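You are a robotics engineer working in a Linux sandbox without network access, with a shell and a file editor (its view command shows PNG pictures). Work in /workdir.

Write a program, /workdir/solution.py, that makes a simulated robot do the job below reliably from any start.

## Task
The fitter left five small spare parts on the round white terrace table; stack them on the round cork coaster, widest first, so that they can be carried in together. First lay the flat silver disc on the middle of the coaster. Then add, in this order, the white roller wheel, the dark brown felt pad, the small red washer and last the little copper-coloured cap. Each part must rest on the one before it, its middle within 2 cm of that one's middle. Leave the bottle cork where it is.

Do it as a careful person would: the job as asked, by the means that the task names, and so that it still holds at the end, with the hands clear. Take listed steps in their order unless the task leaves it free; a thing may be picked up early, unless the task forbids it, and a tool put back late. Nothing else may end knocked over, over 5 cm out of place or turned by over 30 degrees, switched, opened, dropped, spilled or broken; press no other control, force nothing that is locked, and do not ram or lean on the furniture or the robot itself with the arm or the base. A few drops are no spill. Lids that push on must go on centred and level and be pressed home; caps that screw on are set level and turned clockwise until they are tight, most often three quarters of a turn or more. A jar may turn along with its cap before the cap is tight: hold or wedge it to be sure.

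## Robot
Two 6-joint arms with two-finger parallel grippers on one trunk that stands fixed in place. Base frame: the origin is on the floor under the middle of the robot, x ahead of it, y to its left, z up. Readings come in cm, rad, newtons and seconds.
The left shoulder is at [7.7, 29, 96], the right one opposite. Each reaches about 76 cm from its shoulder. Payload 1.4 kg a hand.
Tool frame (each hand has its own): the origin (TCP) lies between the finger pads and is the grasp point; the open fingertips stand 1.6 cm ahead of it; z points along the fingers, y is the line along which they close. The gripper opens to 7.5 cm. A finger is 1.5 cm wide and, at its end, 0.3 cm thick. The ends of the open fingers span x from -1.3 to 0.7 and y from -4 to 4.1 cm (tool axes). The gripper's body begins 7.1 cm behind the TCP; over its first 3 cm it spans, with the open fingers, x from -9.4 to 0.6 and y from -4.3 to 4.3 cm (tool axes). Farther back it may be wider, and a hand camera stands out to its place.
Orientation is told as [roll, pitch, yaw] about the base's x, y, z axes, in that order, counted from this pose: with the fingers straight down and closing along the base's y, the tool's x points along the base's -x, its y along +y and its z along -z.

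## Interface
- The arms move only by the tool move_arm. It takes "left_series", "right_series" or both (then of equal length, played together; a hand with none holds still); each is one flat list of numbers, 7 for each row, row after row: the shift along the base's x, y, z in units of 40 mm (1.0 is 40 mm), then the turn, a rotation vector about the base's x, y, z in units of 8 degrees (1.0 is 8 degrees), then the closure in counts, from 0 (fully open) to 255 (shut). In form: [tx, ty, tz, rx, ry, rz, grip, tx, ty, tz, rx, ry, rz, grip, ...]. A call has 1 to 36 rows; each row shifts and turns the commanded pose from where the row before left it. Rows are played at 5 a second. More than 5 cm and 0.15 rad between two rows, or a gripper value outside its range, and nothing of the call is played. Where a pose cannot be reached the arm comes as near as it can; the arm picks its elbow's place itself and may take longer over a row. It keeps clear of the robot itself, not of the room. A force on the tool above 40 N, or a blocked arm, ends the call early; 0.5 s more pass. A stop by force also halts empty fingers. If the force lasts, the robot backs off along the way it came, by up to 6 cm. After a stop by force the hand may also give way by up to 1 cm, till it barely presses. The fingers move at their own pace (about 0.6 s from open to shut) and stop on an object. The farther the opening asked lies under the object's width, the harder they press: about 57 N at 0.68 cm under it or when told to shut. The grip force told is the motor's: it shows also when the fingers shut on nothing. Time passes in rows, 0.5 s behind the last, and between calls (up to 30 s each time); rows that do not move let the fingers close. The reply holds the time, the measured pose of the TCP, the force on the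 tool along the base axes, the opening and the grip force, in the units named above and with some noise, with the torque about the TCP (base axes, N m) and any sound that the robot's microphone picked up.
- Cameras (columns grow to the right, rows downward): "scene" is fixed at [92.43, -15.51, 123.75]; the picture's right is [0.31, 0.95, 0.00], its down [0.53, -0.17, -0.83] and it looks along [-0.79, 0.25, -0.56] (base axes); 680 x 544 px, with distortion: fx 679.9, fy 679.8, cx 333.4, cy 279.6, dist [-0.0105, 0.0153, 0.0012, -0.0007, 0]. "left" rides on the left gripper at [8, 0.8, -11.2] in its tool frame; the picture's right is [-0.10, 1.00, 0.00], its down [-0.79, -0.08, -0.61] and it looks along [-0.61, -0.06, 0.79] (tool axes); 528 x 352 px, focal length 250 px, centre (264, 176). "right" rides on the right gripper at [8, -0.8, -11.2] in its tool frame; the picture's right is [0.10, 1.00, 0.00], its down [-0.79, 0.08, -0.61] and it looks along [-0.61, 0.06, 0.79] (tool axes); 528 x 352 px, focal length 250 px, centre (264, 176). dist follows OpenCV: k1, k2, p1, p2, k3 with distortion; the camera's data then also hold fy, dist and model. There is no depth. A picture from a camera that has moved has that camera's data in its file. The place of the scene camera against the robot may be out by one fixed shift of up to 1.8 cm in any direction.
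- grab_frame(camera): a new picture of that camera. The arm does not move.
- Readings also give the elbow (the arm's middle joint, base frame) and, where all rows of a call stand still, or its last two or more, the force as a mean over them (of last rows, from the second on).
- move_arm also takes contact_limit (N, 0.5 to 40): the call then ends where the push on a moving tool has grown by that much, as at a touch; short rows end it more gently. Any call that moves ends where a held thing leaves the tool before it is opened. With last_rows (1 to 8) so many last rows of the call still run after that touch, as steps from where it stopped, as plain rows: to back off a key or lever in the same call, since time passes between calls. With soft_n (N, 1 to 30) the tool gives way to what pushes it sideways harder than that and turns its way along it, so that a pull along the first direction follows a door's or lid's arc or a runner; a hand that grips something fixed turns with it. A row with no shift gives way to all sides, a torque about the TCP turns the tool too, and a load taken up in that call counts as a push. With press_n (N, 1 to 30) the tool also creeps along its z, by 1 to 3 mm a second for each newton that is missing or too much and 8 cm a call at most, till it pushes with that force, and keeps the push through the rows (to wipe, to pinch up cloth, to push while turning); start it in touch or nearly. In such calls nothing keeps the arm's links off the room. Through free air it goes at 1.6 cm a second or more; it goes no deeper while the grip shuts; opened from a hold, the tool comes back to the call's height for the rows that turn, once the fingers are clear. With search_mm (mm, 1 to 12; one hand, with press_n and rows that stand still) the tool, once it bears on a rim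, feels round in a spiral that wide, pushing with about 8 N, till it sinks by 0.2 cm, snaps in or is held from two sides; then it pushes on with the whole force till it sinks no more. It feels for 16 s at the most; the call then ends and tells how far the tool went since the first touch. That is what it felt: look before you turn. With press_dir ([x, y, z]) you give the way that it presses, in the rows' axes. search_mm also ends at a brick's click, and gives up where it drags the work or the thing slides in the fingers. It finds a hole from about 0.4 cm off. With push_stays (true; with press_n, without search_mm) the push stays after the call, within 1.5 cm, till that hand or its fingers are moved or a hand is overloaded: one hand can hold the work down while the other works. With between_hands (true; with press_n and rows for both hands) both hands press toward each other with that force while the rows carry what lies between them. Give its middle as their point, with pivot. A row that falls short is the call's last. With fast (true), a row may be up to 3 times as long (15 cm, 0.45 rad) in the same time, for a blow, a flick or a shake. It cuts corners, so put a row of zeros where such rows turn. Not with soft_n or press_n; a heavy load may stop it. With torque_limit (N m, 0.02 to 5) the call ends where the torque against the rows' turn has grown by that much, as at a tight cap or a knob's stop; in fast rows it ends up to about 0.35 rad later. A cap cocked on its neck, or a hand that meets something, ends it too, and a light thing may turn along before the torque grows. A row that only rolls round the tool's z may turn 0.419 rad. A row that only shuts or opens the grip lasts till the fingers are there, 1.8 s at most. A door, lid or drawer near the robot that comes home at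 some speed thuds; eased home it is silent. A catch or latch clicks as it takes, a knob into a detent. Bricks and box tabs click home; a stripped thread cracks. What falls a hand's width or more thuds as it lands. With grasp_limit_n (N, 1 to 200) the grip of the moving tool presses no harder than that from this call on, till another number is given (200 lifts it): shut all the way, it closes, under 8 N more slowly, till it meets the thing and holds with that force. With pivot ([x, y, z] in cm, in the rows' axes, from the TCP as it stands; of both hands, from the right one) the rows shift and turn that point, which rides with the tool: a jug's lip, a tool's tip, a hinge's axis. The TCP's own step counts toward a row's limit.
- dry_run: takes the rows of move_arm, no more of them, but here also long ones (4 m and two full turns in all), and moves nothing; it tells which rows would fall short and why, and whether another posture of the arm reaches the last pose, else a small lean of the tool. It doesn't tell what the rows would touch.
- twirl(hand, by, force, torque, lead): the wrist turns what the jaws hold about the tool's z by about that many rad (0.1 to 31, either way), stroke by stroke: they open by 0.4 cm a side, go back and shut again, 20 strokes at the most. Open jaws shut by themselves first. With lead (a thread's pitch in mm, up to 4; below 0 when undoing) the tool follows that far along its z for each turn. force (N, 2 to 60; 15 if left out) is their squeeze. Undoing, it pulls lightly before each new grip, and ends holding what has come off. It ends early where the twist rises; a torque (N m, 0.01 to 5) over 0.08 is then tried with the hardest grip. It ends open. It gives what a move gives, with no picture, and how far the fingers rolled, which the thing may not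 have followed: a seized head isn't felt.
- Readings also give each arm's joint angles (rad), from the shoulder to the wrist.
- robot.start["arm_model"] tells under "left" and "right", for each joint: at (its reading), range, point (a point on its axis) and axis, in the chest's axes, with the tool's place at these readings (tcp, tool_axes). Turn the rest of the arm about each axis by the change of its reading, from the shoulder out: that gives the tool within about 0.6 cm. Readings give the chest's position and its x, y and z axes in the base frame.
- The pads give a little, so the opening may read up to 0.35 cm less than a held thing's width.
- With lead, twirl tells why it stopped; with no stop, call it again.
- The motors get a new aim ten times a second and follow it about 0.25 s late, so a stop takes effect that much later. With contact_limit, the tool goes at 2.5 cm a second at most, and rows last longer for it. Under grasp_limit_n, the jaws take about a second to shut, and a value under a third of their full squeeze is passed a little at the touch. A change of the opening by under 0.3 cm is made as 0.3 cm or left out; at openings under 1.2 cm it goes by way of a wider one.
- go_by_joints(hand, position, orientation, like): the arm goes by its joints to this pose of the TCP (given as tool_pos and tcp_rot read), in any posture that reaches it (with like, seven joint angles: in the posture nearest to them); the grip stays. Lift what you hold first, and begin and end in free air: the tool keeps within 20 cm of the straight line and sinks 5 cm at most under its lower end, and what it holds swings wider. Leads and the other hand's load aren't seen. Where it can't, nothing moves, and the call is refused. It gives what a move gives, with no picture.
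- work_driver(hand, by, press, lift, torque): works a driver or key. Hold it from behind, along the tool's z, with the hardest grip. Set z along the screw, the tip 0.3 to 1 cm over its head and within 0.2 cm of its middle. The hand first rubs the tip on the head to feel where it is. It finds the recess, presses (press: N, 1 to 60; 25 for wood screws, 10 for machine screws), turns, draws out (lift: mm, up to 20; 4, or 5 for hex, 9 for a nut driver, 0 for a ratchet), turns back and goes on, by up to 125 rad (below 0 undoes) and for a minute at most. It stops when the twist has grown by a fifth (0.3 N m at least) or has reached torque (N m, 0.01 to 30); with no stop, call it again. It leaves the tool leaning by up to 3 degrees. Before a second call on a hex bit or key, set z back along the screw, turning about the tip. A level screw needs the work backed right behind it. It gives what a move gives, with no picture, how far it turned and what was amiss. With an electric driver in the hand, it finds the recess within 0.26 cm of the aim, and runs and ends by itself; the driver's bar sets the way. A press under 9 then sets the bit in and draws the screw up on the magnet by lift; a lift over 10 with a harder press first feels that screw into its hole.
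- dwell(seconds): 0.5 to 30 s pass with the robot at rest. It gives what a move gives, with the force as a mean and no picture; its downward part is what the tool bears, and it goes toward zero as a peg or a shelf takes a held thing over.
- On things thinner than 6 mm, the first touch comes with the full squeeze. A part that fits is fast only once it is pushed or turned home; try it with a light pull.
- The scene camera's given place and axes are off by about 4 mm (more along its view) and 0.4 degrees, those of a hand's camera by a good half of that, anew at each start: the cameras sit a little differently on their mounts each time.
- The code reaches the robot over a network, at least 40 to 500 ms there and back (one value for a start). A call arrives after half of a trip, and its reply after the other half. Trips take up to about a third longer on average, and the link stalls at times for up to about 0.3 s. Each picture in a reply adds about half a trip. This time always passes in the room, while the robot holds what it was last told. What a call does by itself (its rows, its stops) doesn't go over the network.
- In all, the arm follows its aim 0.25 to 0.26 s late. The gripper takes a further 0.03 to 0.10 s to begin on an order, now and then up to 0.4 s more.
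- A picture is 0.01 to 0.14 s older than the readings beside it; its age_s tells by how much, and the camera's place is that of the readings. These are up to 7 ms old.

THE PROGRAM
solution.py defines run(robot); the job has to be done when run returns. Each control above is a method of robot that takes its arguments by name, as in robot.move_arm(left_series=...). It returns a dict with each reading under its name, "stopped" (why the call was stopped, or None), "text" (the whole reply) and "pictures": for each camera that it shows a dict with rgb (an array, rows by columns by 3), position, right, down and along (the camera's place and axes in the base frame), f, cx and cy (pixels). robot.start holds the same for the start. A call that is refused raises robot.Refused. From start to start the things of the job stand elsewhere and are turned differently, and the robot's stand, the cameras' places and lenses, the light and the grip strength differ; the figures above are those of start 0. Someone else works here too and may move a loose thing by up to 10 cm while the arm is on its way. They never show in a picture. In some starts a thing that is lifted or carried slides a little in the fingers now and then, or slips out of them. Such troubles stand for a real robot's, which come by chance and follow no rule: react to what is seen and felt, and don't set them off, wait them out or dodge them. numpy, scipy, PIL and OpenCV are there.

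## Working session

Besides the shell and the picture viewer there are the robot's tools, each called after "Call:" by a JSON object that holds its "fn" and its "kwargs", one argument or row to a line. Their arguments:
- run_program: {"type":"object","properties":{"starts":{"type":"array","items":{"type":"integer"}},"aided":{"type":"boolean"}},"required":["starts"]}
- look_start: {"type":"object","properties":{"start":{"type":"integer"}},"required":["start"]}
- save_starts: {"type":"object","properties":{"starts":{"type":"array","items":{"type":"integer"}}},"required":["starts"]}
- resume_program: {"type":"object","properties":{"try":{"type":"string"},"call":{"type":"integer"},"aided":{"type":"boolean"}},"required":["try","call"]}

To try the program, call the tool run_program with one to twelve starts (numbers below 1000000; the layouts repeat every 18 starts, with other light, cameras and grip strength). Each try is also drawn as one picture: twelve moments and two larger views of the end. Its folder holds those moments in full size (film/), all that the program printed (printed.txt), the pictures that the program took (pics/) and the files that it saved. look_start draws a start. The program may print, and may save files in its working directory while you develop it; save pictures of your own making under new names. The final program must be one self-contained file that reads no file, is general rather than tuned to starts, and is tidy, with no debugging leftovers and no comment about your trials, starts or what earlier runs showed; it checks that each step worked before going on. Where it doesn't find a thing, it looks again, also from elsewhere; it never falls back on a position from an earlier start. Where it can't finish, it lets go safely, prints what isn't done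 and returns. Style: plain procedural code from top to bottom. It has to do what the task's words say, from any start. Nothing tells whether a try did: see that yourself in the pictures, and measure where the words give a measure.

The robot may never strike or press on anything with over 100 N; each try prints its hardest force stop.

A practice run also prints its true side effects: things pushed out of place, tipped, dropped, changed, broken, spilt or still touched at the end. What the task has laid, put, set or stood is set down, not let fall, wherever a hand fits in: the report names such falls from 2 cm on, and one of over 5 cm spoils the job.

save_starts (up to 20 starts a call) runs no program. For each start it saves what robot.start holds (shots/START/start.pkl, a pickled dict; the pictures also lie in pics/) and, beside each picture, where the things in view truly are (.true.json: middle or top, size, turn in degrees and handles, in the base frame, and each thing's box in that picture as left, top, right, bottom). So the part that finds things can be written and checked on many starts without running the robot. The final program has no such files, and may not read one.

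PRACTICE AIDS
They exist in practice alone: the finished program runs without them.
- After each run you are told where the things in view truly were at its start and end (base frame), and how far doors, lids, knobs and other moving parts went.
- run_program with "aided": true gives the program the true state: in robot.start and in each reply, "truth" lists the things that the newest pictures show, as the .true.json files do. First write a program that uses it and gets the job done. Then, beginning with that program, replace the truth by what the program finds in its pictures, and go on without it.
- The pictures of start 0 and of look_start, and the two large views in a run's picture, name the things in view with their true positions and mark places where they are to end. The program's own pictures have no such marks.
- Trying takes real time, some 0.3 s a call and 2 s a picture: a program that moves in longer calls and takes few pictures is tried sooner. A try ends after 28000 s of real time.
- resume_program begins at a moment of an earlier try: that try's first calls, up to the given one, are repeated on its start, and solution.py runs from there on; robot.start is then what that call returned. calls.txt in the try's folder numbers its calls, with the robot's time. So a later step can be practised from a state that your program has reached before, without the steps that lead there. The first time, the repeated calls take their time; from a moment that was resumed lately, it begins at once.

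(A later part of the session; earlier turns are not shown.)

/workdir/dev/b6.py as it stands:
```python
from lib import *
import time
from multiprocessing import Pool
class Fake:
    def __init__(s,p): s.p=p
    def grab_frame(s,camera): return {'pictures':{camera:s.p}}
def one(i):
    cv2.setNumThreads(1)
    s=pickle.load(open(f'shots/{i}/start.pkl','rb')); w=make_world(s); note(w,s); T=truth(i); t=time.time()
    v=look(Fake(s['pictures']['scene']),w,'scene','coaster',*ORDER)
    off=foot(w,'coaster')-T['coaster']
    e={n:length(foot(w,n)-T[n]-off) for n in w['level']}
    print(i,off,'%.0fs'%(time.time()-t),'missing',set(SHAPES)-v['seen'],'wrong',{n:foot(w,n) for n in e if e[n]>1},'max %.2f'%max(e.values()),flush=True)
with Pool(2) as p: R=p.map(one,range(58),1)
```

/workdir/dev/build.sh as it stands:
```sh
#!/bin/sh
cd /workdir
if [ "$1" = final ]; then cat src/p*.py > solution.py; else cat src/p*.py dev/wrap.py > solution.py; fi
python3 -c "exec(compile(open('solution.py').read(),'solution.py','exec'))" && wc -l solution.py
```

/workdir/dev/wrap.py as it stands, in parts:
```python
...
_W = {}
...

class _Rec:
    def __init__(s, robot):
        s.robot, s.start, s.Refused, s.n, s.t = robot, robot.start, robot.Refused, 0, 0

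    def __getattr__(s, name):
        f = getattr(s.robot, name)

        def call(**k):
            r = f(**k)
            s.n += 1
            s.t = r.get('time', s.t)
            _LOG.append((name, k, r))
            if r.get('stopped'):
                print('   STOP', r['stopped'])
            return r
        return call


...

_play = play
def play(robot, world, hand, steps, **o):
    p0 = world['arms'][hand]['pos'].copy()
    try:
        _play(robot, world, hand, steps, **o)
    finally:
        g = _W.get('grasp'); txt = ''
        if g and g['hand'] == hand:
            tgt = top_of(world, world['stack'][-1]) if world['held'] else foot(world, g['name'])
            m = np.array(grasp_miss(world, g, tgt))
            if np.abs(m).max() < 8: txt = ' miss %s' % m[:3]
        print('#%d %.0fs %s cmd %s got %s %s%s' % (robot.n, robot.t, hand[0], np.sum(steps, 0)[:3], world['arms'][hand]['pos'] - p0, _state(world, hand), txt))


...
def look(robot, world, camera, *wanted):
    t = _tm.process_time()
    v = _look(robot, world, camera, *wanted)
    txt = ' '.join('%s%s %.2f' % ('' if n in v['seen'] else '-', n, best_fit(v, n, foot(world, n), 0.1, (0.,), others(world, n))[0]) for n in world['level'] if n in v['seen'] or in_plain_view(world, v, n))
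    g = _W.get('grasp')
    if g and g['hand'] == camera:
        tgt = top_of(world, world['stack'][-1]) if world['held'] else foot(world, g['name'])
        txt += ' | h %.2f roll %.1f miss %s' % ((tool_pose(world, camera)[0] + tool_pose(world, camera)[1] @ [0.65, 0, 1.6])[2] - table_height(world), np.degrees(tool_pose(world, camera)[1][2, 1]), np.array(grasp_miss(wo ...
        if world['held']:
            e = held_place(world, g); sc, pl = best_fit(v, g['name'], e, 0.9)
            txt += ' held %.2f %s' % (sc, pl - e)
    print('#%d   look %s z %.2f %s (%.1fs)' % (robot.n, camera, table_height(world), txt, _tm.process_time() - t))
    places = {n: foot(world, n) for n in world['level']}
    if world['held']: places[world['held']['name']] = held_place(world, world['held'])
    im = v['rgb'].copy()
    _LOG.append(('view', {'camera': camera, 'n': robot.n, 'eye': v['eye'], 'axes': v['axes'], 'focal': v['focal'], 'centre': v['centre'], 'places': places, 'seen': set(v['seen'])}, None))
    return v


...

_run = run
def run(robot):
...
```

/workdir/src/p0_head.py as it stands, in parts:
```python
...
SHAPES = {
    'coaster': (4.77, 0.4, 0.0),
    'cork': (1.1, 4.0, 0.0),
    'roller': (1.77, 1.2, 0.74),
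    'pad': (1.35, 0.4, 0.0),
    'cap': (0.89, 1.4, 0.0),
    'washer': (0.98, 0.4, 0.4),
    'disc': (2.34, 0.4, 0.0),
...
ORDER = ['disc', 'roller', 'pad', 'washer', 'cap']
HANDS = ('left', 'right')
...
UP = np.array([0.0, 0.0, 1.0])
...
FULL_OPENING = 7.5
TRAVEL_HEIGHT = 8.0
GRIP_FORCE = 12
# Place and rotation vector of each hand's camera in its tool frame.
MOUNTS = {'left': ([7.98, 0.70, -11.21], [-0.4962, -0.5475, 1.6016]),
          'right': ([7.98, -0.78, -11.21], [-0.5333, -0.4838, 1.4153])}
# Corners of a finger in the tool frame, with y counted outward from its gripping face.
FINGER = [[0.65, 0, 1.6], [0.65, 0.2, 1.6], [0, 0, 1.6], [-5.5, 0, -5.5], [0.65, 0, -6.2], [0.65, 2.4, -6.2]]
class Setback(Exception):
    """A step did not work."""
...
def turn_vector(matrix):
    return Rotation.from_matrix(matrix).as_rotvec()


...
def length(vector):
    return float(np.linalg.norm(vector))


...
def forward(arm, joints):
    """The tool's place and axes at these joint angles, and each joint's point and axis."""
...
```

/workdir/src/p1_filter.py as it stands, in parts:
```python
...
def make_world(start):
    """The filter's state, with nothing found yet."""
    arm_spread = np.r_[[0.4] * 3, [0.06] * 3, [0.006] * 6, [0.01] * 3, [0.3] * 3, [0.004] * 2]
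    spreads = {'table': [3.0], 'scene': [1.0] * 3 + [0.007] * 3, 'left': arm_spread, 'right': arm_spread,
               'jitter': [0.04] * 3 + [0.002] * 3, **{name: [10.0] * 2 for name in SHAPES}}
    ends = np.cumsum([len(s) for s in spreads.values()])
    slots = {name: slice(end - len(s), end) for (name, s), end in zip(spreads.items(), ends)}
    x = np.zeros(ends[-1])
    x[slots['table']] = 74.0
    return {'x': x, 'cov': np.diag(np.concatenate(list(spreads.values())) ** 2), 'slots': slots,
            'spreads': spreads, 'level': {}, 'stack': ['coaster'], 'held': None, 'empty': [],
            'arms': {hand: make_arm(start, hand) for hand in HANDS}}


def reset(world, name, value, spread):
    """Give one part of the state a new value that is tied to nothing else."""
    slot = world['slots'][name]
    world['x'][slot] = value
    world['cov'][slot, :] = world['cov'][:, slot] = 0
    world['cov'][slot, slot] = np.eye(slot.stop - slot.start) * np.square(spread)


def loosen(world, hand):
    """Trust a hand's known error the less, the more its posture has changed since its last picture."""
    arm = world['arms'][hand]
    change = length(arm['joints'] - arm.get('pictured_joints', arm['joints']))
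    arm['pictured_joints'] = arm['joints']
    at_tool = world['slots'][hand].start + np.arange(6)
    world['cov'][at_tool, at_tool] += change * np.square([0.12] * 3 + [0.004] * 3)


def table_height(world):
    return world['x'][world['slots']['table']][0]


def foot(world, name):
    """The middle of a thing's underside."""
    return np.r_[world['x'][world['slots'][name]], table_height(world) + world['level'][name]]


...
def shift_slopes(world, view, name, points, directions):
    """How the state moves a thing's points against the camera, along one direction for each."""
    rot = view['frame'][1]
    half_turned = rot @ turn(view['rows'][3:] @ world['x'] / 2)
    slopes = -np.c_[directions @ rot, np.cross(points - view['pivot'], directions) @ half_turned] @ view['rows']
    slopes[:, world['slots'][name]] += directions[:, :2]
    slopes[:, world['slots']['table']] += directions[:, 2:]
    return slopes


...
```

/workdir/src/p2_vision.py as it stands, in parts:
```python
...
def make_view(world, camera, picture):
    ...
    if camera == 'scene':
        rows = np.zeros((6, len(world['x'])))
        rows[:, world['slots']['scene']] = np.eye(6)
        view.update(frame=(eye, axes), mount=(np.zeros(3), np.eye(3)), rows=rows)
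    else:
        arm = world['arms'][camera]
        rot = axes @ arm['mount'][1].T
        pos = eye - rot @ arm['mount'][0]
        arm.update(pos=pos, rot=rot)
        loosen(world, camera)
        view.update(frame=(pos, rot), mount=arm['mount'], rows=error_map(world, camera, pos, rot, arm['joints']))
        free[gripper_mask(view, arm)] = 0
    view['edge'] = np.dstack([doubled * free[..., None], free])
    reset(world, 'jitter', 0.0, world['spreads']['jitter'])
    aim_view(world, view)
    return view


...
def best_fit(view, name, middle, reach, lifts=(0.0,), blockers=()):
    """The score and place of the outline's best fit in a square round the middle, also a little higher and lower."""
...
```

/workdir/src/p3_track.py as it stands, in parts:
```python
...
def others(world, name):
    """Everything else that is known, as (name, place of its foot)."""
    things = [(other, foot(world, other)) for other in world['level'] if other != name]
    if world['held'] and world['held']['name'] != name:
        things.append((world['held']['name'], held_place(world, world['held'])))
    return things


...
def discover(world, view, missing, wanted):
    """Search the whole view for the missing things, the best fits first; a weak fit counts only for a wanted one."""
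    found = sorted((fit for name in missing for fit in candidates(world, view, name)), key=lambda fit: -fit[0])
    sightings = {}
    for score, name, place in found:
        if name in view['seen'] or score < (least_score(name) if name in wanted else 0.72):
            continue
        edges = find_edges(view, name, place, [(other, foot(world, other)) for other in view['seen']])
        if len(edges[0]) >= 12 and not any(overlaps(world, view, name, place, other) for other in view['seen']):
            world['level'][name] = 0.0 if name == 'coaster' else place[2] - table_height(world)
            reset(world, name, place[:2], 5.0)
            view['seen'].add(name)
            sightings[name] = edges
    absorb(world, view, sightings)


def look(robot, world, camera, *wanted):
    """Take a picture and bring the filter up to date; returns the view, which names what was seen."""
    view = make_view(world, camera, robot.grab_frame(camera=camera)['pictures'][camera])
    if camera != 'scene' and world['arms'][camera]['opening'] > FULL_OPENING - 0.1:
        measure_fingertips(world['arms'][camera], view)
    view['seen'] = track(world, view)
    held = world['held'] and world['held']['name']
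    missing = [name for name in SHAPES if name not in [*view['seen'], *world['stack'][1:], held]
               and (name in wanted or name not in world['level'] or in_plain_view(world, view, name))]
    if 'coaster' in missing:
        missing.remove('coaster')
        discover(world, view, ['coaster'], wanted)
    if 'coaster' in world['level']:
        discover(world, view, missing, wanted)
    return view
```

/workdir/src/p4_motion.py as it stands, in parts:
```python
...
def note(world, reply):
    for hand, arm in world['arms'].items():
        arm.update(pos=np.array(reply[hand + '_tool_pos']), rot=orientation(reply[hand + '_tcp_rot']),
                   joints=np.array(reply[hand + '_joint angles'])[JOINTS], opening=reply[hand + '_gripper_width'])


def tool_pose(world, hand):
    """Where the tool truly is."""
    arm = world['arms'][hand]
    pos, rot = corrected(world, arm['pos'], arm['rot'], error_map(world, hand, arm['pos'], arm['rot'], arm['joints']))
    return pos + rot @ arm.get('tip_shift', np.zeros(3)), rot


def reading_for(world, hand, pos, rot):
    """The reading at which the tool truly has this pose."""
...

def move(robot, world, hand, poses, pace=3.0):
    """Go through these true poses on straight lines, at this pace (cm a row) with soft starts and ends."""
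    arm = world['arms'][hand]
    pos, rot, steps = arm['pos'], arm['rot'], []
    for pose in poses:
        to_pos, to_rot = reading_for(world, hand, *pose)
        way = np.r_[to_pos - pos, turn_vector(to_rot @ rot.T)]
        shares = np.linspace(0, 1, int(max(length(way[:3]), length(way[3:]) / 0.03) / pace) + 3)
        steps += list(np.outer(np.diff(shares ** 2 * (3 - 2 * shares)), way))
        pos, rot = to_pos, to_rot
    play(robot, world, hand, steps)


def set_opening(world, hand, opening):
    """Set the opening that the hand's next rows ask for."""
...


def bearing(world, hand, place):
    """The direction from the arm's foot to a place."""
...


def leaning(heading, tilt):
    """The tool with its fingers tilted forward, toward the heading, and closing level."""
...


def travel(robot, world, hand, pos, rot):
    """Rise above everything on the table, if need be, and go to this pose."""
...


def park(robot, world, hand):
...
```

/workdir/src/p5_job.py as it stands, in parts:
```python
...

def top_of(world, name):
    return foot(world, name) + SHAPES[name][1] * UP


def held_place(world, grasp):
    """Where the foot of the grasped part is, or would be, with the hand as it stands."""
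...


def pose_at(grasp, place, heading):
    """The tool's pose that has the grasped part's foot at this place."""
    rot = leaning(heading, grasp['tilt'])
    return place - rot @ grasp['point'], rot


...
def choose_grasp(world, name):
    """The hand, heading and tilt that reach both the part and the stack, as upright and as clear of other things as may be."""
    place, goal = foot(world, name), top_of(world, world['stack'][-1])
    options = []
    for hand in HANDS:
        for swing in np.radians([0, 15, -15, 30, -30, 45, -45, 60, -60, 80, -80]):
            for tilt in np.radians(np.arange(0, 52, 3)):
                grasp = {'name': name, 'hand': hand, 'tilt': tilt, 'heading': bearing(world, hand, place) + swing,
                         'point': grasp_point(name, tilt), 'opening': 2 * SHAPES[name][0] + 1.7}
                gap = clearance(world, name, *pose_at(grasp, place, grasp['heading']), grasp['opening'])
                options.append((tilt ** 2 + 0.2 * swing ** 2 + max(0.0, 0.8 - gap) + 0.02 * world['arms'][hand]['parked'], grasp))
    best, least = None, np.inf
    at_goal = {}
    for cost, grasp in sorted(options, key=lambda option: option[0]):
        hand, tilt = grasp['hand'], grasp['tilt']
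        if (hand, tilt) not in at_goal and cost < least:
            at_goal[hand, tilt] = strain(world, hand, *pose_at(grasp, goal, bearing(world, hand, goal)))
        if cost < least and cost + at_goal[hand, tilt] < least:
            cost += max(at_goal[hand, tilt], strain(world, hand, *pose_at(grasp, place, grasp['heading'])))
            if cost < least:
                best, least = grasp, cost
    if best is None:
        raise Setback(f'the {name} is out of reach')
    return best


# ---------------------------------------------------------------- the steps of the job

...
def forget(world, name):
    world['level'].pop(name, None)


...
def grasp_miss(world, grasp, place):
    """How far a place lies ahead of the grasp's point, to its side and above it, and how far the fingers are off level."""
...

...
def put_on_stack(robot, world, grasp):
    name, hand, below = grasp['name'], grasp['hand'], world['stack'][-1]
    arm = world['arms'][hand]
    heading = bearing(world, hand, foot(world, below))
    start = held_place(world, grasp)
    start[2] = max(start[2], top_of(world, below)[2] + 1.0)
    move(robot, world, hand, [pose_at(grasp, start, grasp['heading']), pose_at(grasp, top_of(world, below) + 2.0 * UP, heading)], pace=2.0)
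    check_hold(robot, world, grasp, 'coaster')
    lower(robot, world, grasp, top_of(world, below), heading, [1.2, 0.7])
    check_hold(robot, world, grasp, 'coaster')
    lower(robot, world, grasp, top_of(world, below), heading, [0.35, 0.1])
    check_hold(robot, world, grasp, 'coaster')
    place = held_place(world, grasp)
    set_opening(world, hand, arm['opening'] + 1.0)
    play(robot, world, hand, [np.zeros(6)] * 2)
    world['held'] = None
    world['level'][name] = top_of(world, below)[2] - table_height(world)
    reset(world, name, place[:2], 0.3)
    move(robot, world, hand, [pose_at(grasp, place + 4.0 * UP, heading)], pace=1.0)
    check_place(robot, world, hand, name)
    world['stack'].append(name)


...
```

View /workdir/pics/m.png

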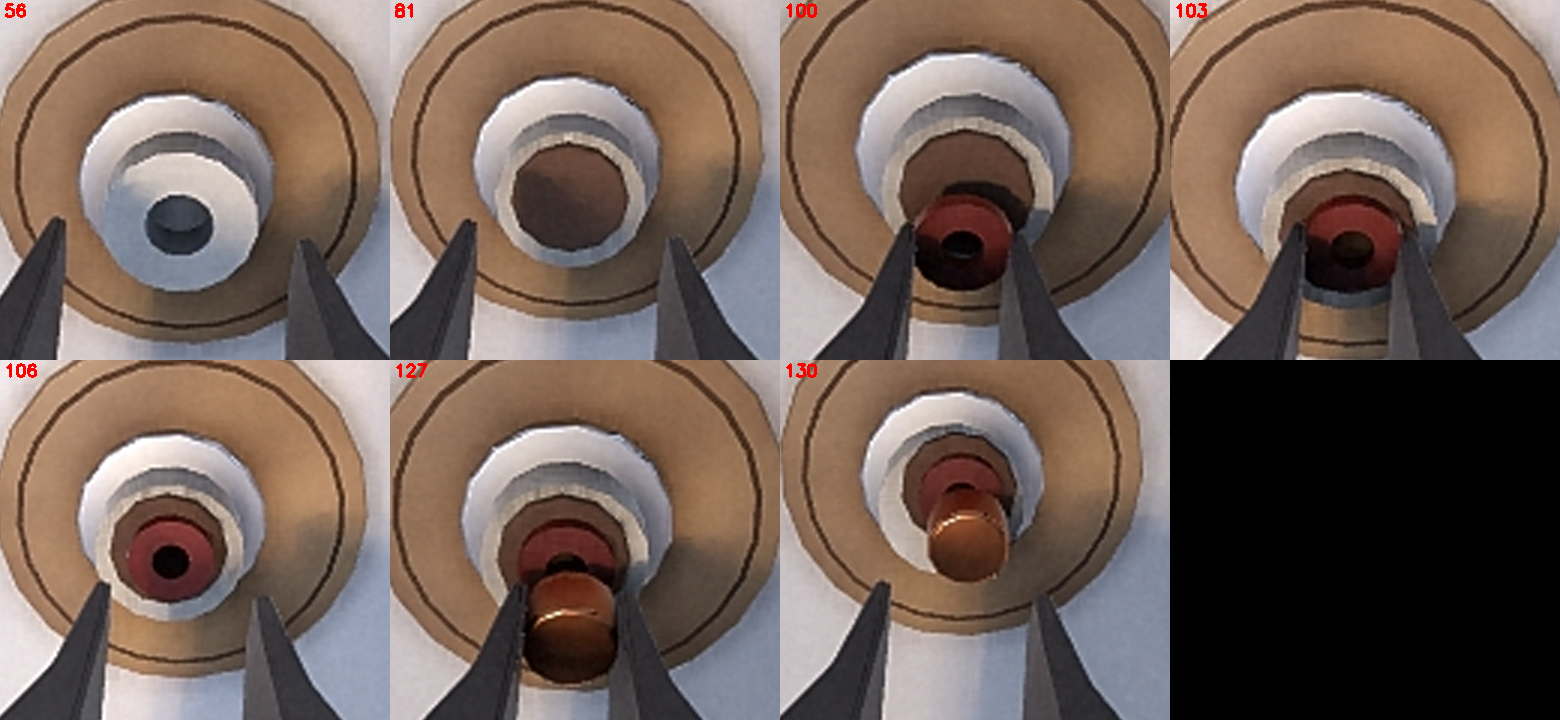

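```bash
cd /workdir; cp -r src dev/src_v1; cp solution.py dev/sol_v1.py; python3 - <<'E'
import json,glob
print(json.load(open(glob.glob('shots/0/pics/*scene*.true.json')[0]))['things'][:5])
p='src/p1_filter.py'; s=open(p).read()
s=s.replace("**{name: [10.0] * 2 for name in SHAPES}}","**{name: [10.0] * 3 for name in SHAPES}}")
s=s.replace("'level': {}, ","'known': [], ")
s=s.replace('''def loosen(world, hand):
    """Trust a hand's known error the less, the more its posture has changed since its last picture."""
    arm = world['arms'][hand]
    change = length(arm['joints'] - arm.get('pictured_joints', arm['joints']))
    arm['pictured_joints'] = arm['joints']
    at_tool = world['slots'][hand].start + np.arange(6)
    world['cov'][at_tool, at_tool] += change * np.square([0.12] * 3 + [0.004] * 3)
''','''def loosen(world, name, spreads):
    """Add doubt to the first numbers of one part of the state."""
    first = world['slots'][name].start + np.arange(len(spreads))
    world['cov'][first, first] += np.square(spreads)


def remember(world, name, place, spread):
    """Note a thing's place anew; its level over the table is known far better than where on that level it is."""
    level = 0.0 if name == 'coaster' else place[2] - table_height(world)
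    reset(world, name, [*place[:2], level], [spread, spread, 0.06 if level > 0.1 else 0.02])
    if name not in world['known']:
        world['known'].append(name)


def forget(world, name):
    if name in world['known']:
        world['known'].remove(name)
''')
s=s.replace("return np.r_[world['x'][world['slots'][name]], table_height(world) + world['level'][name]]","""return world['x'][world['slots'][name]] + table_height(world) * UP


def top_of(world, name):
    return foot(world, name) + SHAPES[name][1] * UP""")
s=s.replace("slopes[:, world['slots'][name]] += directions[:, :2]","slopes[:, world['slots'][name]] += directions")
open(p,'w').write(s)

p='src/p2_vision.py'; s=open(p).read()
s=s.replace("""        arm.update(pos=pos, rot=rot)
        loosen(world, camera)
""","""        posture_change = length(arm['joints'] - arm.get('pictured_joints', arm['joints']))
        loosen(world, camera, np.sqrt(posture_change) * np.repeat([0.12, 0.004], 3))
        arm.update(pos=pos, rot=rot, pictured_joints=arm['joints'])
""")
open(p,'w').write(s)

p='src/p3_track.py'; s=open(p).read()
s=s.replace("world['level'][name] = 0.0 if name == 'coaster' else place[2] - table_height(world)\n            reset(world, name, place[:2], 5.0)","remember(world, name, place, 5.0)")
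s=s.replace("world['level']","world['known']")
s=s.replace('''    if 'coaster' in missing:
        missing.remove('coaster')
        discover(world, view, ['coaster'], wanted)
''','''    if 'coaster' in missing:
        missing.remove('coaster')
        discover(world, view, ['coaster'], wanted)
        for name in world['stack'][1:]:
            if length((foot(world, name) - foot(world, 'coaster'))[:2]) > 2 and name not in view['seen']:
                remember(world, name, np.r_[foot(world, 'coaster')[:2], foot(world, name)[2]], 0.5)
''')
open(p,'w').write(s)

p='src/p0_head.py'; s=open(p).read()
s=s.replace("'pad': (1.35, 0.4, 0.0)","'pad': (1.35, 0.36, 0.0)").replace("'washer': (0.98, 0.4, 0.4)","'washer': (0.98, 0.38, 0.4)")
s=s.replace("GRIP_FORCE = 12\n","GRIP_FORCE = 12\nSHOULDER_SLACK = 0.027\nMOST_OFF_CENTRE = 0.8\nATTEMPTS = 20\n")
open(p,'w').write(s)

p='src/p4_motion.py'; s=open(p).read()
s=s.replace('''def move(robot, world, hand, poses, pace=3.0):
    """Go through these true poses on straight lines, at this pace (cm a row) with soft starts and ends."""
    arm = world['arms'][hand]
    pos, rot, steps = arm['pos'], arm['rot'], []
    for pose in poses:
        to_pos, to_rot = reading_for(world, hand, *pose)
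        way = np.r_[to_pos - pos, turn_vector(to_rot @ rot.T)]
        shares = np.linspace(0, 1, int(max(length(way[:3]), length(way[3:]) / 0.03) / pace) + 3)
        steps += list(np.outer(np.diff(shares ** 2 * (3 - 2 * shares)), way))
        pos, rot = to_pos, to_rot
    play(robot, world, hand, steps)
''','''def eased(way, pace):
    """A shift and turn as steps of about this pace (cm a row), with a soft start and end."""
    shares = np.linspace(0, 1, int(max(length(way[:3]), length(way[3:]) / 0.03) / pace) + 3)
    return list(np.outer(np.diff(shares ** 2 * (3 - 2 * shares)), way))


def move(robot, world, hand, poses, pace=3.0):
    """Go through these true poses on straight lines."""
    arm = world['arms'][hand]
    pos, rot, steps = arm['pos'], arm['rot'], []
    for pose in poses:
        to_pos, to_rot = reading_for(world, hand, *pose)
        steps += eased(np.r_[to_pos - pos, turn_vector(to_rot @ rot.T)], pace)
        pos, rot = to_pos, to_rot
    play(robot, world, hand, steps)


def lift(robot, world, hand, height):
    """Rise straight up.  The shoulder's friction is taken up first, or the fingertips would start off backward."""
    pos, _, points, axes = forward(world['arms'][hand], world['arms'][hand]['joints'])
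    slack = np.r_[np.cross(axes[1], pos - points[1]), axes[1]]
    play(robot, world, hand, [slack * np.sign(slack[2]) * SHOULDER_SLACK] + eased(np.r_[height * UP, 0, 0, 0], 1.0))
''')
open(p,'w').write(s)

p='src/p5_job.py'; s=open(p).read()
s=s.replace('''def top_of(world, name):
    return foot(world, name) + SHAPES[name][1] * UP


''','')
s=s.replace('''def pose_at(grasp, place, heading):
    """The tool's pose that has the grasped part's foot at this place."""
    rot = leaning(heading, grasp['tilt'])''','''def pose_at(grasp, place):
    """The tool's pose that has the grasped part's foot at this place."""
    rot = leaning(grasp['heading'], grasp['tilt'])''')
s=s.replace("*pose_at(grasp, place, grasp['heading'])","*pose_at(grasp, place)").replace("*pose_at(grasp, goal, bearing(world, hand, goal))","*pose_at(dict(grasp, heading=bearing(world, hand, goal)), goal)")
s=s[:s.index("# ---------------------------------------------------------------- the steps of the job")]
open('src/p5_plan.py','w').write(s.rstrip()+'\n')
E
rm src/p5_job.py
cat > src/p6_job.py <<'E'


# ---------------------------------------------------------------- the steps of the job

def look_from_above(robot, world, hand, spot, *wanted):
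    """Look at the table from high over a spot, with the other arm out of the way; returns what was seen."""
    park(robot, world, HANDS[hand == 'left'])
    arm_foot, heading = world['arms'][hand]['points'][0][:2], bearing(world, hand, spot)
    away = np.clip(length(spot[:2] - arm_foot) - 6, 25, 44)
    pos = np.r_[arm_foot + away * np.array([np.cos(heading), np.sin(heading)]), table_height(world) + 16]
    set_opening(world, hand, FULL_OPENING)
    travel(robot, world, hand, pos, leaning(heading, 0.1))
    return look(robot, world, hand, *wanted)['seen']


def find(robot, world, *names):
    """Look for things with the scene camera, and then with the hands from one viewpoint after another."""
    if set(names) <= set(world['known']):
        return
    for hand in HANDS:
        park(robot, world, hand)
    look(robot, world, 'scene', *names)
    for hand, side in (('right', -1), ('left', 1)):
        for x, y in ((42, 0), (55, 15), (42, 28), (28, 12)):
            if not set(names) <= set(world['known']):
                look_from_above(robot, world, hand, np.array([x, side * y, 0.0]), *names)
    for name in names:
        if name not in world['known']:
            world['empty'].clear()
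            raise Setback(f'the {name} is not to be seen')


def off_centre(world, name, below):
    """How far a part lies off the middle of another's top; endless if it is not at that height."""
    miss = foot(world, name) - top_of(world, below)
    return length(miss[:2]) if abs(miss[2]) < 0.25 else np.inf


def check_part(robot, world, grasp):
    """Look at the loose part close up; it has to be about where it was thought to be."""
    name = grasp['name']
    expected = foot(world, name)
    if name not in look(robot, world, grasp['hand'], name)['seen']:
        world['empty'].append((name, expected))
        forget(world, name)
        raise Setback(f'the {name} is not where it was')
    if length(foot(world, name) - expected) > 1.5:
        raise Setback(f'the {name} has moved')


def holds(world, grasp):
    return abs(world['arms'][grasp['hand']]['opening'] - 2 * SHAPES[grasp['name']][0] + 0.1) < 0.45


def check_hold(robot, world, grasp, *wanted):
    """Look at the held part and note if it has slid in the fingers; returns what else was seen."""
    name = grasp['name']
    if not holds(world, grasp):
        raise Setback(f'the {name} has slipped out')
    view = look(robot, world, grasp['hand'], *wanted)
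    expected = held_place(world, grasp)
    near, far = best_fit(view, name, expected, 0.15), best_fit(view, name, expected, 1.0)
    score, place = far if far[0] > near[0] + 0.2 else near
    if score > 0.5:
        sight = (expected - view['eye']) / length(expected - view['eye'])
        slide = place - expected - sight * (sight @ (place - expected))
        grasp['point'] = grasp['point'] + tool_pose(world, grasp['hand'])[1].T @ slide
    return view['seen']


def aim(world, grasp):
    """Where the grasp's point is bound for: the loose part, the top of the stack, or back where the part lay."""
    if not world['held']:
        return foot(world, grasp['name'])
    return top_of(world, grasp['onto']) if grasp['onto'] else grasp['origin']


def aim_miss(world, grasp):
    """How far the grasp's point is beside its aim, and how far above it."""
    miss = held_place(world, grasp) - aim(world, grasp)
    return length(miss[:2]), miss[2]


def step_to(robot, world, grasp, gap):
    """Move the grasp's point to this height over its aim; returns whether the tool failed to sink as asked."""
    before = aim_miss(world, grasp)[1]
    move(robot, world, grasp['hand'], [pose_at(grasp, aim(world, grasp) + gap * UP)], pace=1.0)
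    return before - gap > 0.15 and before - aim_miss(world, grasp)[1] < 0.07


def close_in(robot, world, grasp, last_gap):
    """Come down on the aim in ever shorter steps, with a look at every second, and no lower than the aim is good for."""
    check = check_hold if world['held'] else check_part
    stalled = False
    for step in range(16):
        beside, gap = aim_miss(world, grasp)
        if beside < 0.22 + 0.01 * step and (gap < last_gap + 0.1 or stalled and gap < last_gap + 0.3):
            return
        stalled = step_to(robot, world, grasp, max(last_gap, 0.5 * gap - 0.05, min(beside, 0.8) * (beside > 0.25)))
        if step % 2:
            check(robot, world, grasp)
    raise Setback(f"the hand does not come to rest where the {grasp['name']} is to be held")


def approach(robot, world, name):
    """Choose a grasp and bring its hand over the part.  A hand's first looks teach the filter its errors."""
    grasp = choose_grasp(world, name)
    while 'pictured_joints' not in world['arms'][grasp['hand']]:
        look_from_above(robot, world, grasp['hand'], foot(world, 'coaster'))
        look_from_above(robot, world, grasp['hand'], foot(world, name), name)
        grasp = choose_grasp(world, name)
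    park(robot, world, HANDS[grasp['hand'] == 'left'])
    set_opening(world, grasp['hand'], FULL_OPENING)
    travel(robot, world, grasp['hand'], *pose_at(grasp, foot(world, name) + 6 * UP))
    check_part(robot, world, grasp)
    return grasp


def pick(robot, world, grasp):
    """Take the part by its rim; round a thin one the fingertips first go down till they touch."""
    name, hand = grasp['name'], grasp['hand']
    set_opening(world, hand, grasp['opening'])
    step_to(robot, world, grasp, 2.2)
    check_part(robot, world, grasp)
    by_touch = SHAPES[name][1] < 1 and foot(world, name)[2] < table_height(world) + 0.6
    close_in(robot, world, grasp, 0.2 if by_touch else 0.03)
    for _ in range(3 * by_touch):
        if step_to(robot, world, grasp, min(aim_miss(world, grasp)[1] - 0.2, -0.1)) and aim_miss(world, grasp)[1] < 0.2:
            break
    check_part(robot, world, grasp)
    if aim_miss(world, grasp)[0] > 0.4:
        raise Setback(f'the {name} is not between the fingertips')
    grasp['origin'] = foot(world, name)
    miss = (grasp['origin'] - held_place(world, grasp)) * [1, 1, not by_touch]
    grasp['point'] = grasp['point'] + tool_pose(world, hand)[1].T @ miss * [1, 0, 1]
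    set_opening(world, hand, 0)
    play(robot, world, hand, [np.zeros(6)] * 5, grasp_limit_n=GRIP_FORCE)
    if not holds(world, grasp):
        let_go(robot, world, grasp)
        raise Setback(f'the fingers missed the {name}')
    world['held'] = grasp
    forget(world, name)
    lift(robot, world, hand, 1.6)
    check_hold(robot, world, grasp)


def carry(robot, world, grasp, onto):
    """Carry the held part, no higher than need be, to just over a thing's top or, with none, over where it lay."""
    hand = grasp['hand']
    grasp['onto'] = onto
    start, end = held_place(world, grasp), aim(world, grasp) + 1.3 * UP
    path = np.linspace(start[:2], end[:2], 30)
    for other, base in others(world, grasp['name']):
        if np.linalg.norm(path - base[:2], axis=1).min() < SHAPES[other][0] + 5:
            end[2] = max(end[2], base[2] + SHAPES[other][1] + 1.3)
    risen = pose_at(grasp, np.r_[start[:2], max(start[2], end[2] - 0.3)])
    grasp['heading'] = bearing(world, hand, end) if onto else grasp['heading']
    move(robot, world, hand, [risen, pose_at(grasp, end)], pace=2.0)


def bring_over_stack(robot, world, grasp):
    """Carry the held part over the stack, whose top has to be seen there; one that is gone counts as not stacked."""
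    below = world['stack'][-1]
    for _ in range(3):
        carry(robot, world, grasp, below)
        seen = below in check_hold(robot, world, grasp, 'coaster') or below in look(robot, world, 'scene', 'coaster')['seen']
        if seen and aim_miss(world, grasp)[0] < 1.5:
            return
        if not seen:
            lift(robot, world, grasp['hand'], 1.0)
            if below not in check_hold(robot, world, grasp, 'coaster'):
                break
    forget(world, below)
    if below != 'coaster':
        world['stack'].pop()
    raise Setback(f'the {below} is not where it was')


def let_go(robot, world, grasp):
    """Open the fingers just clear of the part and lift the hand."""
    set_opening(world, grasp['hand'], 2 * SHAPES[grasp['name']][0] + 1.0)
    play(robot, world, grasp['hand'], [np.zeros(6)] * 2)
    world['held'] = None
    lift(robot, world, grasp['hand'], 3.0)


def set_down(robot, world, grasp):
    """Lower the held part onto its aim, let go, and see where it has come to lie."""
    close_in(robot, world, grasp, 0.08)
    place = np.r_[held_place(world, grasp)[:2], aim(world, grasp)[2]]
    let_go(robot, world, grasp)
    remember(world, grasp['name'], place, 0.25)
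    for name in world['stack'][1:]:
        loosen(world, name, [0.15, 0.15])
    check_part(robot, world, grasp)


def clear_hands(robot, world):
    """After a setback: lay back a part that is still held, and lift a hand that is low."""
    grasp = world['held']
    if grasp and holds(world, grasp):
        carry(robot, world, grasp, None)
        set_down(robot, world, grasp)
    world['held'] = None
    for hand in HANDS:
        if tool_pose(world, hand)[0][2] < table_height(world) + 4:
            lift(robot, world, hand, 3.0)


def stack_next(robot, world):
    name, below = ORDER[len(world['stack']) - 1], world['stack'][-1]
    find(robot, world, 'coaster', name)
    grasp = approach(robot, world, name)
    if off_centre(world, name, below) > MOST_OFF_CENTRE:
        pick(robot, world, grasp)
        bring_over_stack(robot, world, grasp)
        set_down(robot, world, grasp)
    if off_centre(world, name, below) > MOST_OFF_CENTRE:
        raise Setback(f'the {name} does not lie on the middle of the {below}')
    world['stack'].append(name)


def check_stack(robot, world):
    """With the hands clear, the stack's top has to show in its place."""
    top = world['stack'][-1]
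    for hand in HANDS:
        park(robot, world, hand)
    if top in look(robot, world, 'scene')['seen']:
        return
    hand = HANDS[int(foot(world, top)[1] < 0)]
    if top not in look_from_above(robot, world, hand, foot(world, top)):
        forget(world, world['stack'].pop())
        raise Setback(f'the {top} is no longer on the stack')


def run(robot):
    world = make_world(robot.start)
    note(world, robot.start)
    for _ in range(ATTEMPTS):
        try:
            clear_hands(robot, world)
            while len(world['stack']) <= len(ORDER):
                stack_next(robot, world)
            check_stack(robot, world)
            break
        except (Setback, robot.Refused) as setback:
            print('Setback:', setback)
    try:
        clear_hands(robot, world)
        for hand in HANDS:
            park(robot, world, hand)
    except (Setback, robot.Refused) as setback:
        print('The hands are not clear:', setback)
    left = ORDER[len(world['stack']) - 1:]
    print('Not stacked: ' + ', '.join(left) if left else 'All five parts are stacked on the coaster.')
E
python3 - <<'E'
p='/workdir/dev/wrap.py'; s=open(p).read()
s=s.replace("world['level'][name]","foot(world, name)[2] - table_height(world)").replace("world['level']","world['known']")
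s=s.replace("""            tgt = top_of(world, world['stack'][-1]) if world['held'] else foot(world, g['name'])
            m = np.array(grasp_miss(world, g, tgt))""","""            m = _miss(world, g)""")
s=s.replace("""        tgt = top_of(world, world['stack'][-1]) if world['held'] else foot(world, g['name'])
""","").replace("np.array(grasp_miss(world, g, tgt))[:3]","_miss(world, g)")
s=s.replace("_play = play","""def _miss(world, g):
    tgt = top_of(world, world['stack'][-1]) if world['held'] and g.get('onto', 1) else g['origin'] if world['held'] else foot(world, g['name'])
    across = tool_pose(world, g['hand'])[1][:, 1]
    m = tgt - held_place(world, g)
    return np.array([m @ np.cross(across, UP), m @ across, m[2]])


_play = play""")
s=s.replace("_run = run","""_next = stack_next
def stack_next(robot, world):
    _W['world'] = world
    _next(robot, world)
    st = world['stack']
    print('** stacked', ' '.join('%s %s' % (b, foot(world, b) - top_of(world, a)) for a, b in zip(st, st[1:])))


_run = run""")
s=s.replace("""    finally:
        _pk.dump({'start'""","""    finally:
        _print('\\n'.join(l for l in _TXT if l.startswith(('Setback', 'The hands', 'Not st', 'All f', '   STOP')) or 'SLID' in l)[-1500:])
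        _print([l for l in _TXT if l.startswith('**')][-1:])
        open('trace.txt', 'w').write('\\n'.join(_TXT))
        _pk.dump({'start'""")
s=s.replace("class _Rec:","""_TXT = []
_print = print
def print(*a):
    _TXT.append(' '.join(map(str, a)))


class _Rec:""")
s=s.replace("txt += ' held %.2f %s' % (sc, pl - e)","txt += ' held %.2f %s near %.2f' % (sc, pl - e, best_fit(v, g['name'], e, 0.15)[0])\n            if length(pl - e) > 0.3 or sc < 0.6: print('#%d SLID? %s %.2f %s near %.2f' % (robot.n, g['name'], sc, pl - e, best_fit(v, g['name'], e, 0.15)[0]))")
s=s.replace("print('   STOP', r['stopped'])","print('   STOP #%d' % s.n, r['stopped'])")
open(p,'w').write(s)
E
dev/build.sh; python3 -m pyflakes solution.py 2>&1 | head; sed -i "s/w\['level'\]/w['known']/" dev/b6.py
```

```text
[{'name': 'shower screen', 'centre': [46.2, 16.9, 73.9], 'size': [4.8, 4.8, 0.4], 'yaw': 175.0, 'tilt': 0, 'foot_top_z': [73.7, 74.1], 'box': [468, 378, 514, 411]}, {'name': 'cork coaster', 'centre': [45.0, 1.9, 73.9], 'size': [9.6, 9.6, 0.4], 'yaw': 175.0, 'tilt': 0, 'foot_top_z': [73.7, 74.1], 'box': [308, 385, 402, 455]}, {'name': 'door roller', 'centre': [41.9, -12.9, 74.3], 'size': [3.6, 3.6, 1.2], 'yaw': 175.0, 'tilt': 0, 'foot_top_z': [73.7, 74.9], 'box': [185, 409, 223, 443]}, {'name': 'felt pad', 'centre': [36.0, 14.7, 73.9], 'size': [2.8, 2.8, 0.4], 'yaw': 175.0, 'tilt': 0, 'foot_top_z': [73.7, 74.1], 'box': [419, 332, 443, 348]}, {'name': 'tap washer', 'centre': [33.4, -5.2, 73.9], 'size': [2.0, 2.0, 0.4], 'yaw': 175.0, 'tilt': 0, 'foot_top_z': [73.7, 74.1], 'box': [252, 353, 270, 367]}]
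1092 solution.py
python3.13: No module named pyflakes
```

Call:
{"fn": "run_program", "kwargs": {
  "starts": [2,10,15,5]
}}

```text
start 2: the program ran to its end; ended at 200 s after 143 calls; force stops 0; side effects: none; picture: runs/008_start2/film.png
truly, at the start (base frame, cm): shower screen middle [45.2, 9.1, 73.9], turned 174.0 degrees; cork coaster middle [43.8, -5.8, 73.9], turned 174.0 degrees; door roller middle [40.4, -20.6, 74.3], turned 174.0 degrees; felt pad middle [35.0, 7.1, 73.9], turned 174.0 degrees; tap washer middle [32.1, -12.7, 73.9], turned 174.0 degrees; pipe cap middle [54.5, -9.9, 74.4], turned 174.0 degrees; far terrace table middle [56.7, -7.1, 36.6], turned 174.0 degrees; cork middle [59.9, 4.7, 75.7], turned 174.0 degrees
truly, at the end (base frame, cm): shower screen middle [43.6, -5.8, 74.3], turned 159.0 degrees; cork coaster middle [43.8, -5.8, 73.9], turned 174.0 degrees; door roller middle [43.6, -5.8, 75.1], turned -168.0 degrees; felt pad middle [43.8, -5.8, 75.9], turned 155.0 degrees; tap washer middle [43.7, -6.0, 76.2], turned 174.0 degrees; pipe cap middle [43.7, -6.1, 77.1], turned -176.0 degrees
#129 SLID? cap 0.87 [0.72 0.19 0.  ] near 0.22
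All five parts are stacked on the coaster.
['** stacked disc [-0.12  0.05  0.12] roller [-0.13 -0.07 -0.01] pad [ 0.2  -0.02 -0.05] washer [-0.52 -0.06  0.03] cap [ 0.42 -0.16 -0.  ]']

start 10: the program ran to its end; ended at 217 s after 147 calls; force stops 0; side effects: none; picture: runs/008_start10/film.png
truly, at the start (base frame, cm): shower screen middle [48.6, 16.5, 73.9], turned 175.0 degrees; cork coaster middle [47.4, 1.6, 73.9], turned 175.0 degrees; door roller middle [44.1, -13.2, 74.3], turned 175.0 degrees; felt pad middle [38.4, 14.4, 73.9], turned 175.0 degrees; tap washer middle [35.7, -5.5, 73.9], turned 175.0 degrees; pipe cap middle [58.1, -2.3, 74.4], turned 175.0 degrees; far terrace table middle [60.3, 0.5, 36.6], turned 175.0 degrees; cork middle [63.3, 12.3, 75.7], turned 175.0 degrees
truly, at the end (base frame, cm): shower screen middle [47.3, 1.5, 74.3], turned 158.0 degrees; cork coaster middle [47.4, 1.6, 73.9], turned 175.0 degrees; door roller middle [47.5, 1.6, 75.1], turned -164.0 degrees; felt pad middle [47.3, 1.2, 75.9], turned 172.0 degrees; tap washer middle [47.0, 1.1, 76.2], turned -159.0 degrees; pipe cap middle [47.0, 0.8, 77.1], turned -171.0 degrees
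#131 SLID? cap 0.82 [0.76 0.43 0.  ] near 0.19
All five parts are stacked on the coaster.
['** stacked disc [ 0.   -0.03  0.1 ] roller [ 0.16 -0.02 -0.06] pad [-0.24 -0.35 -0.02] washer [-0.28  0.34  0.08] cap [-0.01 -0.74 -0.04]']

start 15: the program ran to its end; ended at 226 s after 150 calls; force stops 0; side effects: none; picture: runs/008_start15/film.png
truly, at the start (base frame, cm): shower screen middle [49.9, 8.7, 73.9], turned -177.0 degrees; cork coaster middle [50.6, -6.3, 73.9], turned -177.0 degrees; door roller middle [49.3, -21.4, 74.3], turned -177.0 degrees; felt pad middle [40.1, 5.2, 73.9], turned -177.0 degrees; tap washer middle [40.0, -14.8, 73.9], turned -177.0 degrees; pipe cap middle [61.7, -8.8, 74.4], turned -177.0 degrees
truly, at the end (base frame, cm): shower screen middle [50.7, -6.6, 74.3], turned 169.0 degrees; cork coaster middle [50.6, -6.3, 73.9], turned -177.0 degrees; door roller middle [50.8, -6.5, 75.1], turned -161.0 degrees; felt pad middle [50.4, -6.9, 75.9], turned 164.0 degrees; tap washer middle [50.3, -6.7, 76.2], turned -174.0 degrees; pipe cap middle [50.3, -6.5, 77.1], turned -170.0 degrees
#80 SLID? pad 0.92 [-0.43 -0.41  0.  ] near 0.59
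#110 SLID? washer 0.66 [-0.39 -0.1   0.  ] near 0.62
All five parts are stacked on the coaster.
['** stacked disc [ 0.14 -0.25  0.11] roller [ 0.05  0.   -0.04] pad [-0.48 -0.35 -0.01] washer [-0.02  0.28  0.01] cap [ 0.02  0.11 -0.02]']

start 5: the program ran to its end; ended at 203 s after 138 calls; force stops 0; side effects: none; picture: runs/008_start5/film.png
truly, at the start (base frame, cm): shower screen middle [47.3, 14.6, 73.9], turned -179.0 degrees; cork coaster middle [47.7, -0.4, 73.9], turned -179.0 degrees; door roller middle [46.0, -15.4, 74.3], turned -179.0 degrees; felt pad middle [37.4, 11.4, 73.9], turned -179.0 degrees; tap washer middle [36.9, -8.7, 73.9], turned -179.0 degrees; pipe cap middle [58.8, -3.1, 74.4], turned -179.0 degrees; cork middle [62.4, 11.9, 75.7], turned -179.0 degrees; far terrace table middle [60.7, -0.1, 36.6], turned -179.0 degrees
truly, at the end (base frame, cm): shower screen middle [47.6, -0.5, 74.3], turned 165.0 degrees; cork coaster middle [47.7, -0.4, 73.9], turned -179.0 degrees; door roller middle [47.6, -0.4, 75.1], turned -166.0 degrees; felt pad middle [47.4, -0.7, 75.9], turned 164.0 degrees; tap washer middle [47.3, -0.8, 76.2], turned -178.0 degrees; pipe cap middle [47.3, -0.8, 77.1], turned -171.0 degrees
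#124 SLID? cap 0.85 [0.49 0.41 0.  ] near 0.37
All five parts are stacked on the coaster.
['** stacked disc [ 0.01 -0.05  0.08] roller [-0.04  0.01 -0.03] pad [-0.34 -0.33 -0.02] washer [-0.36 -0.11  0.11] cap [ 0.26  0.   -0.02]']
```

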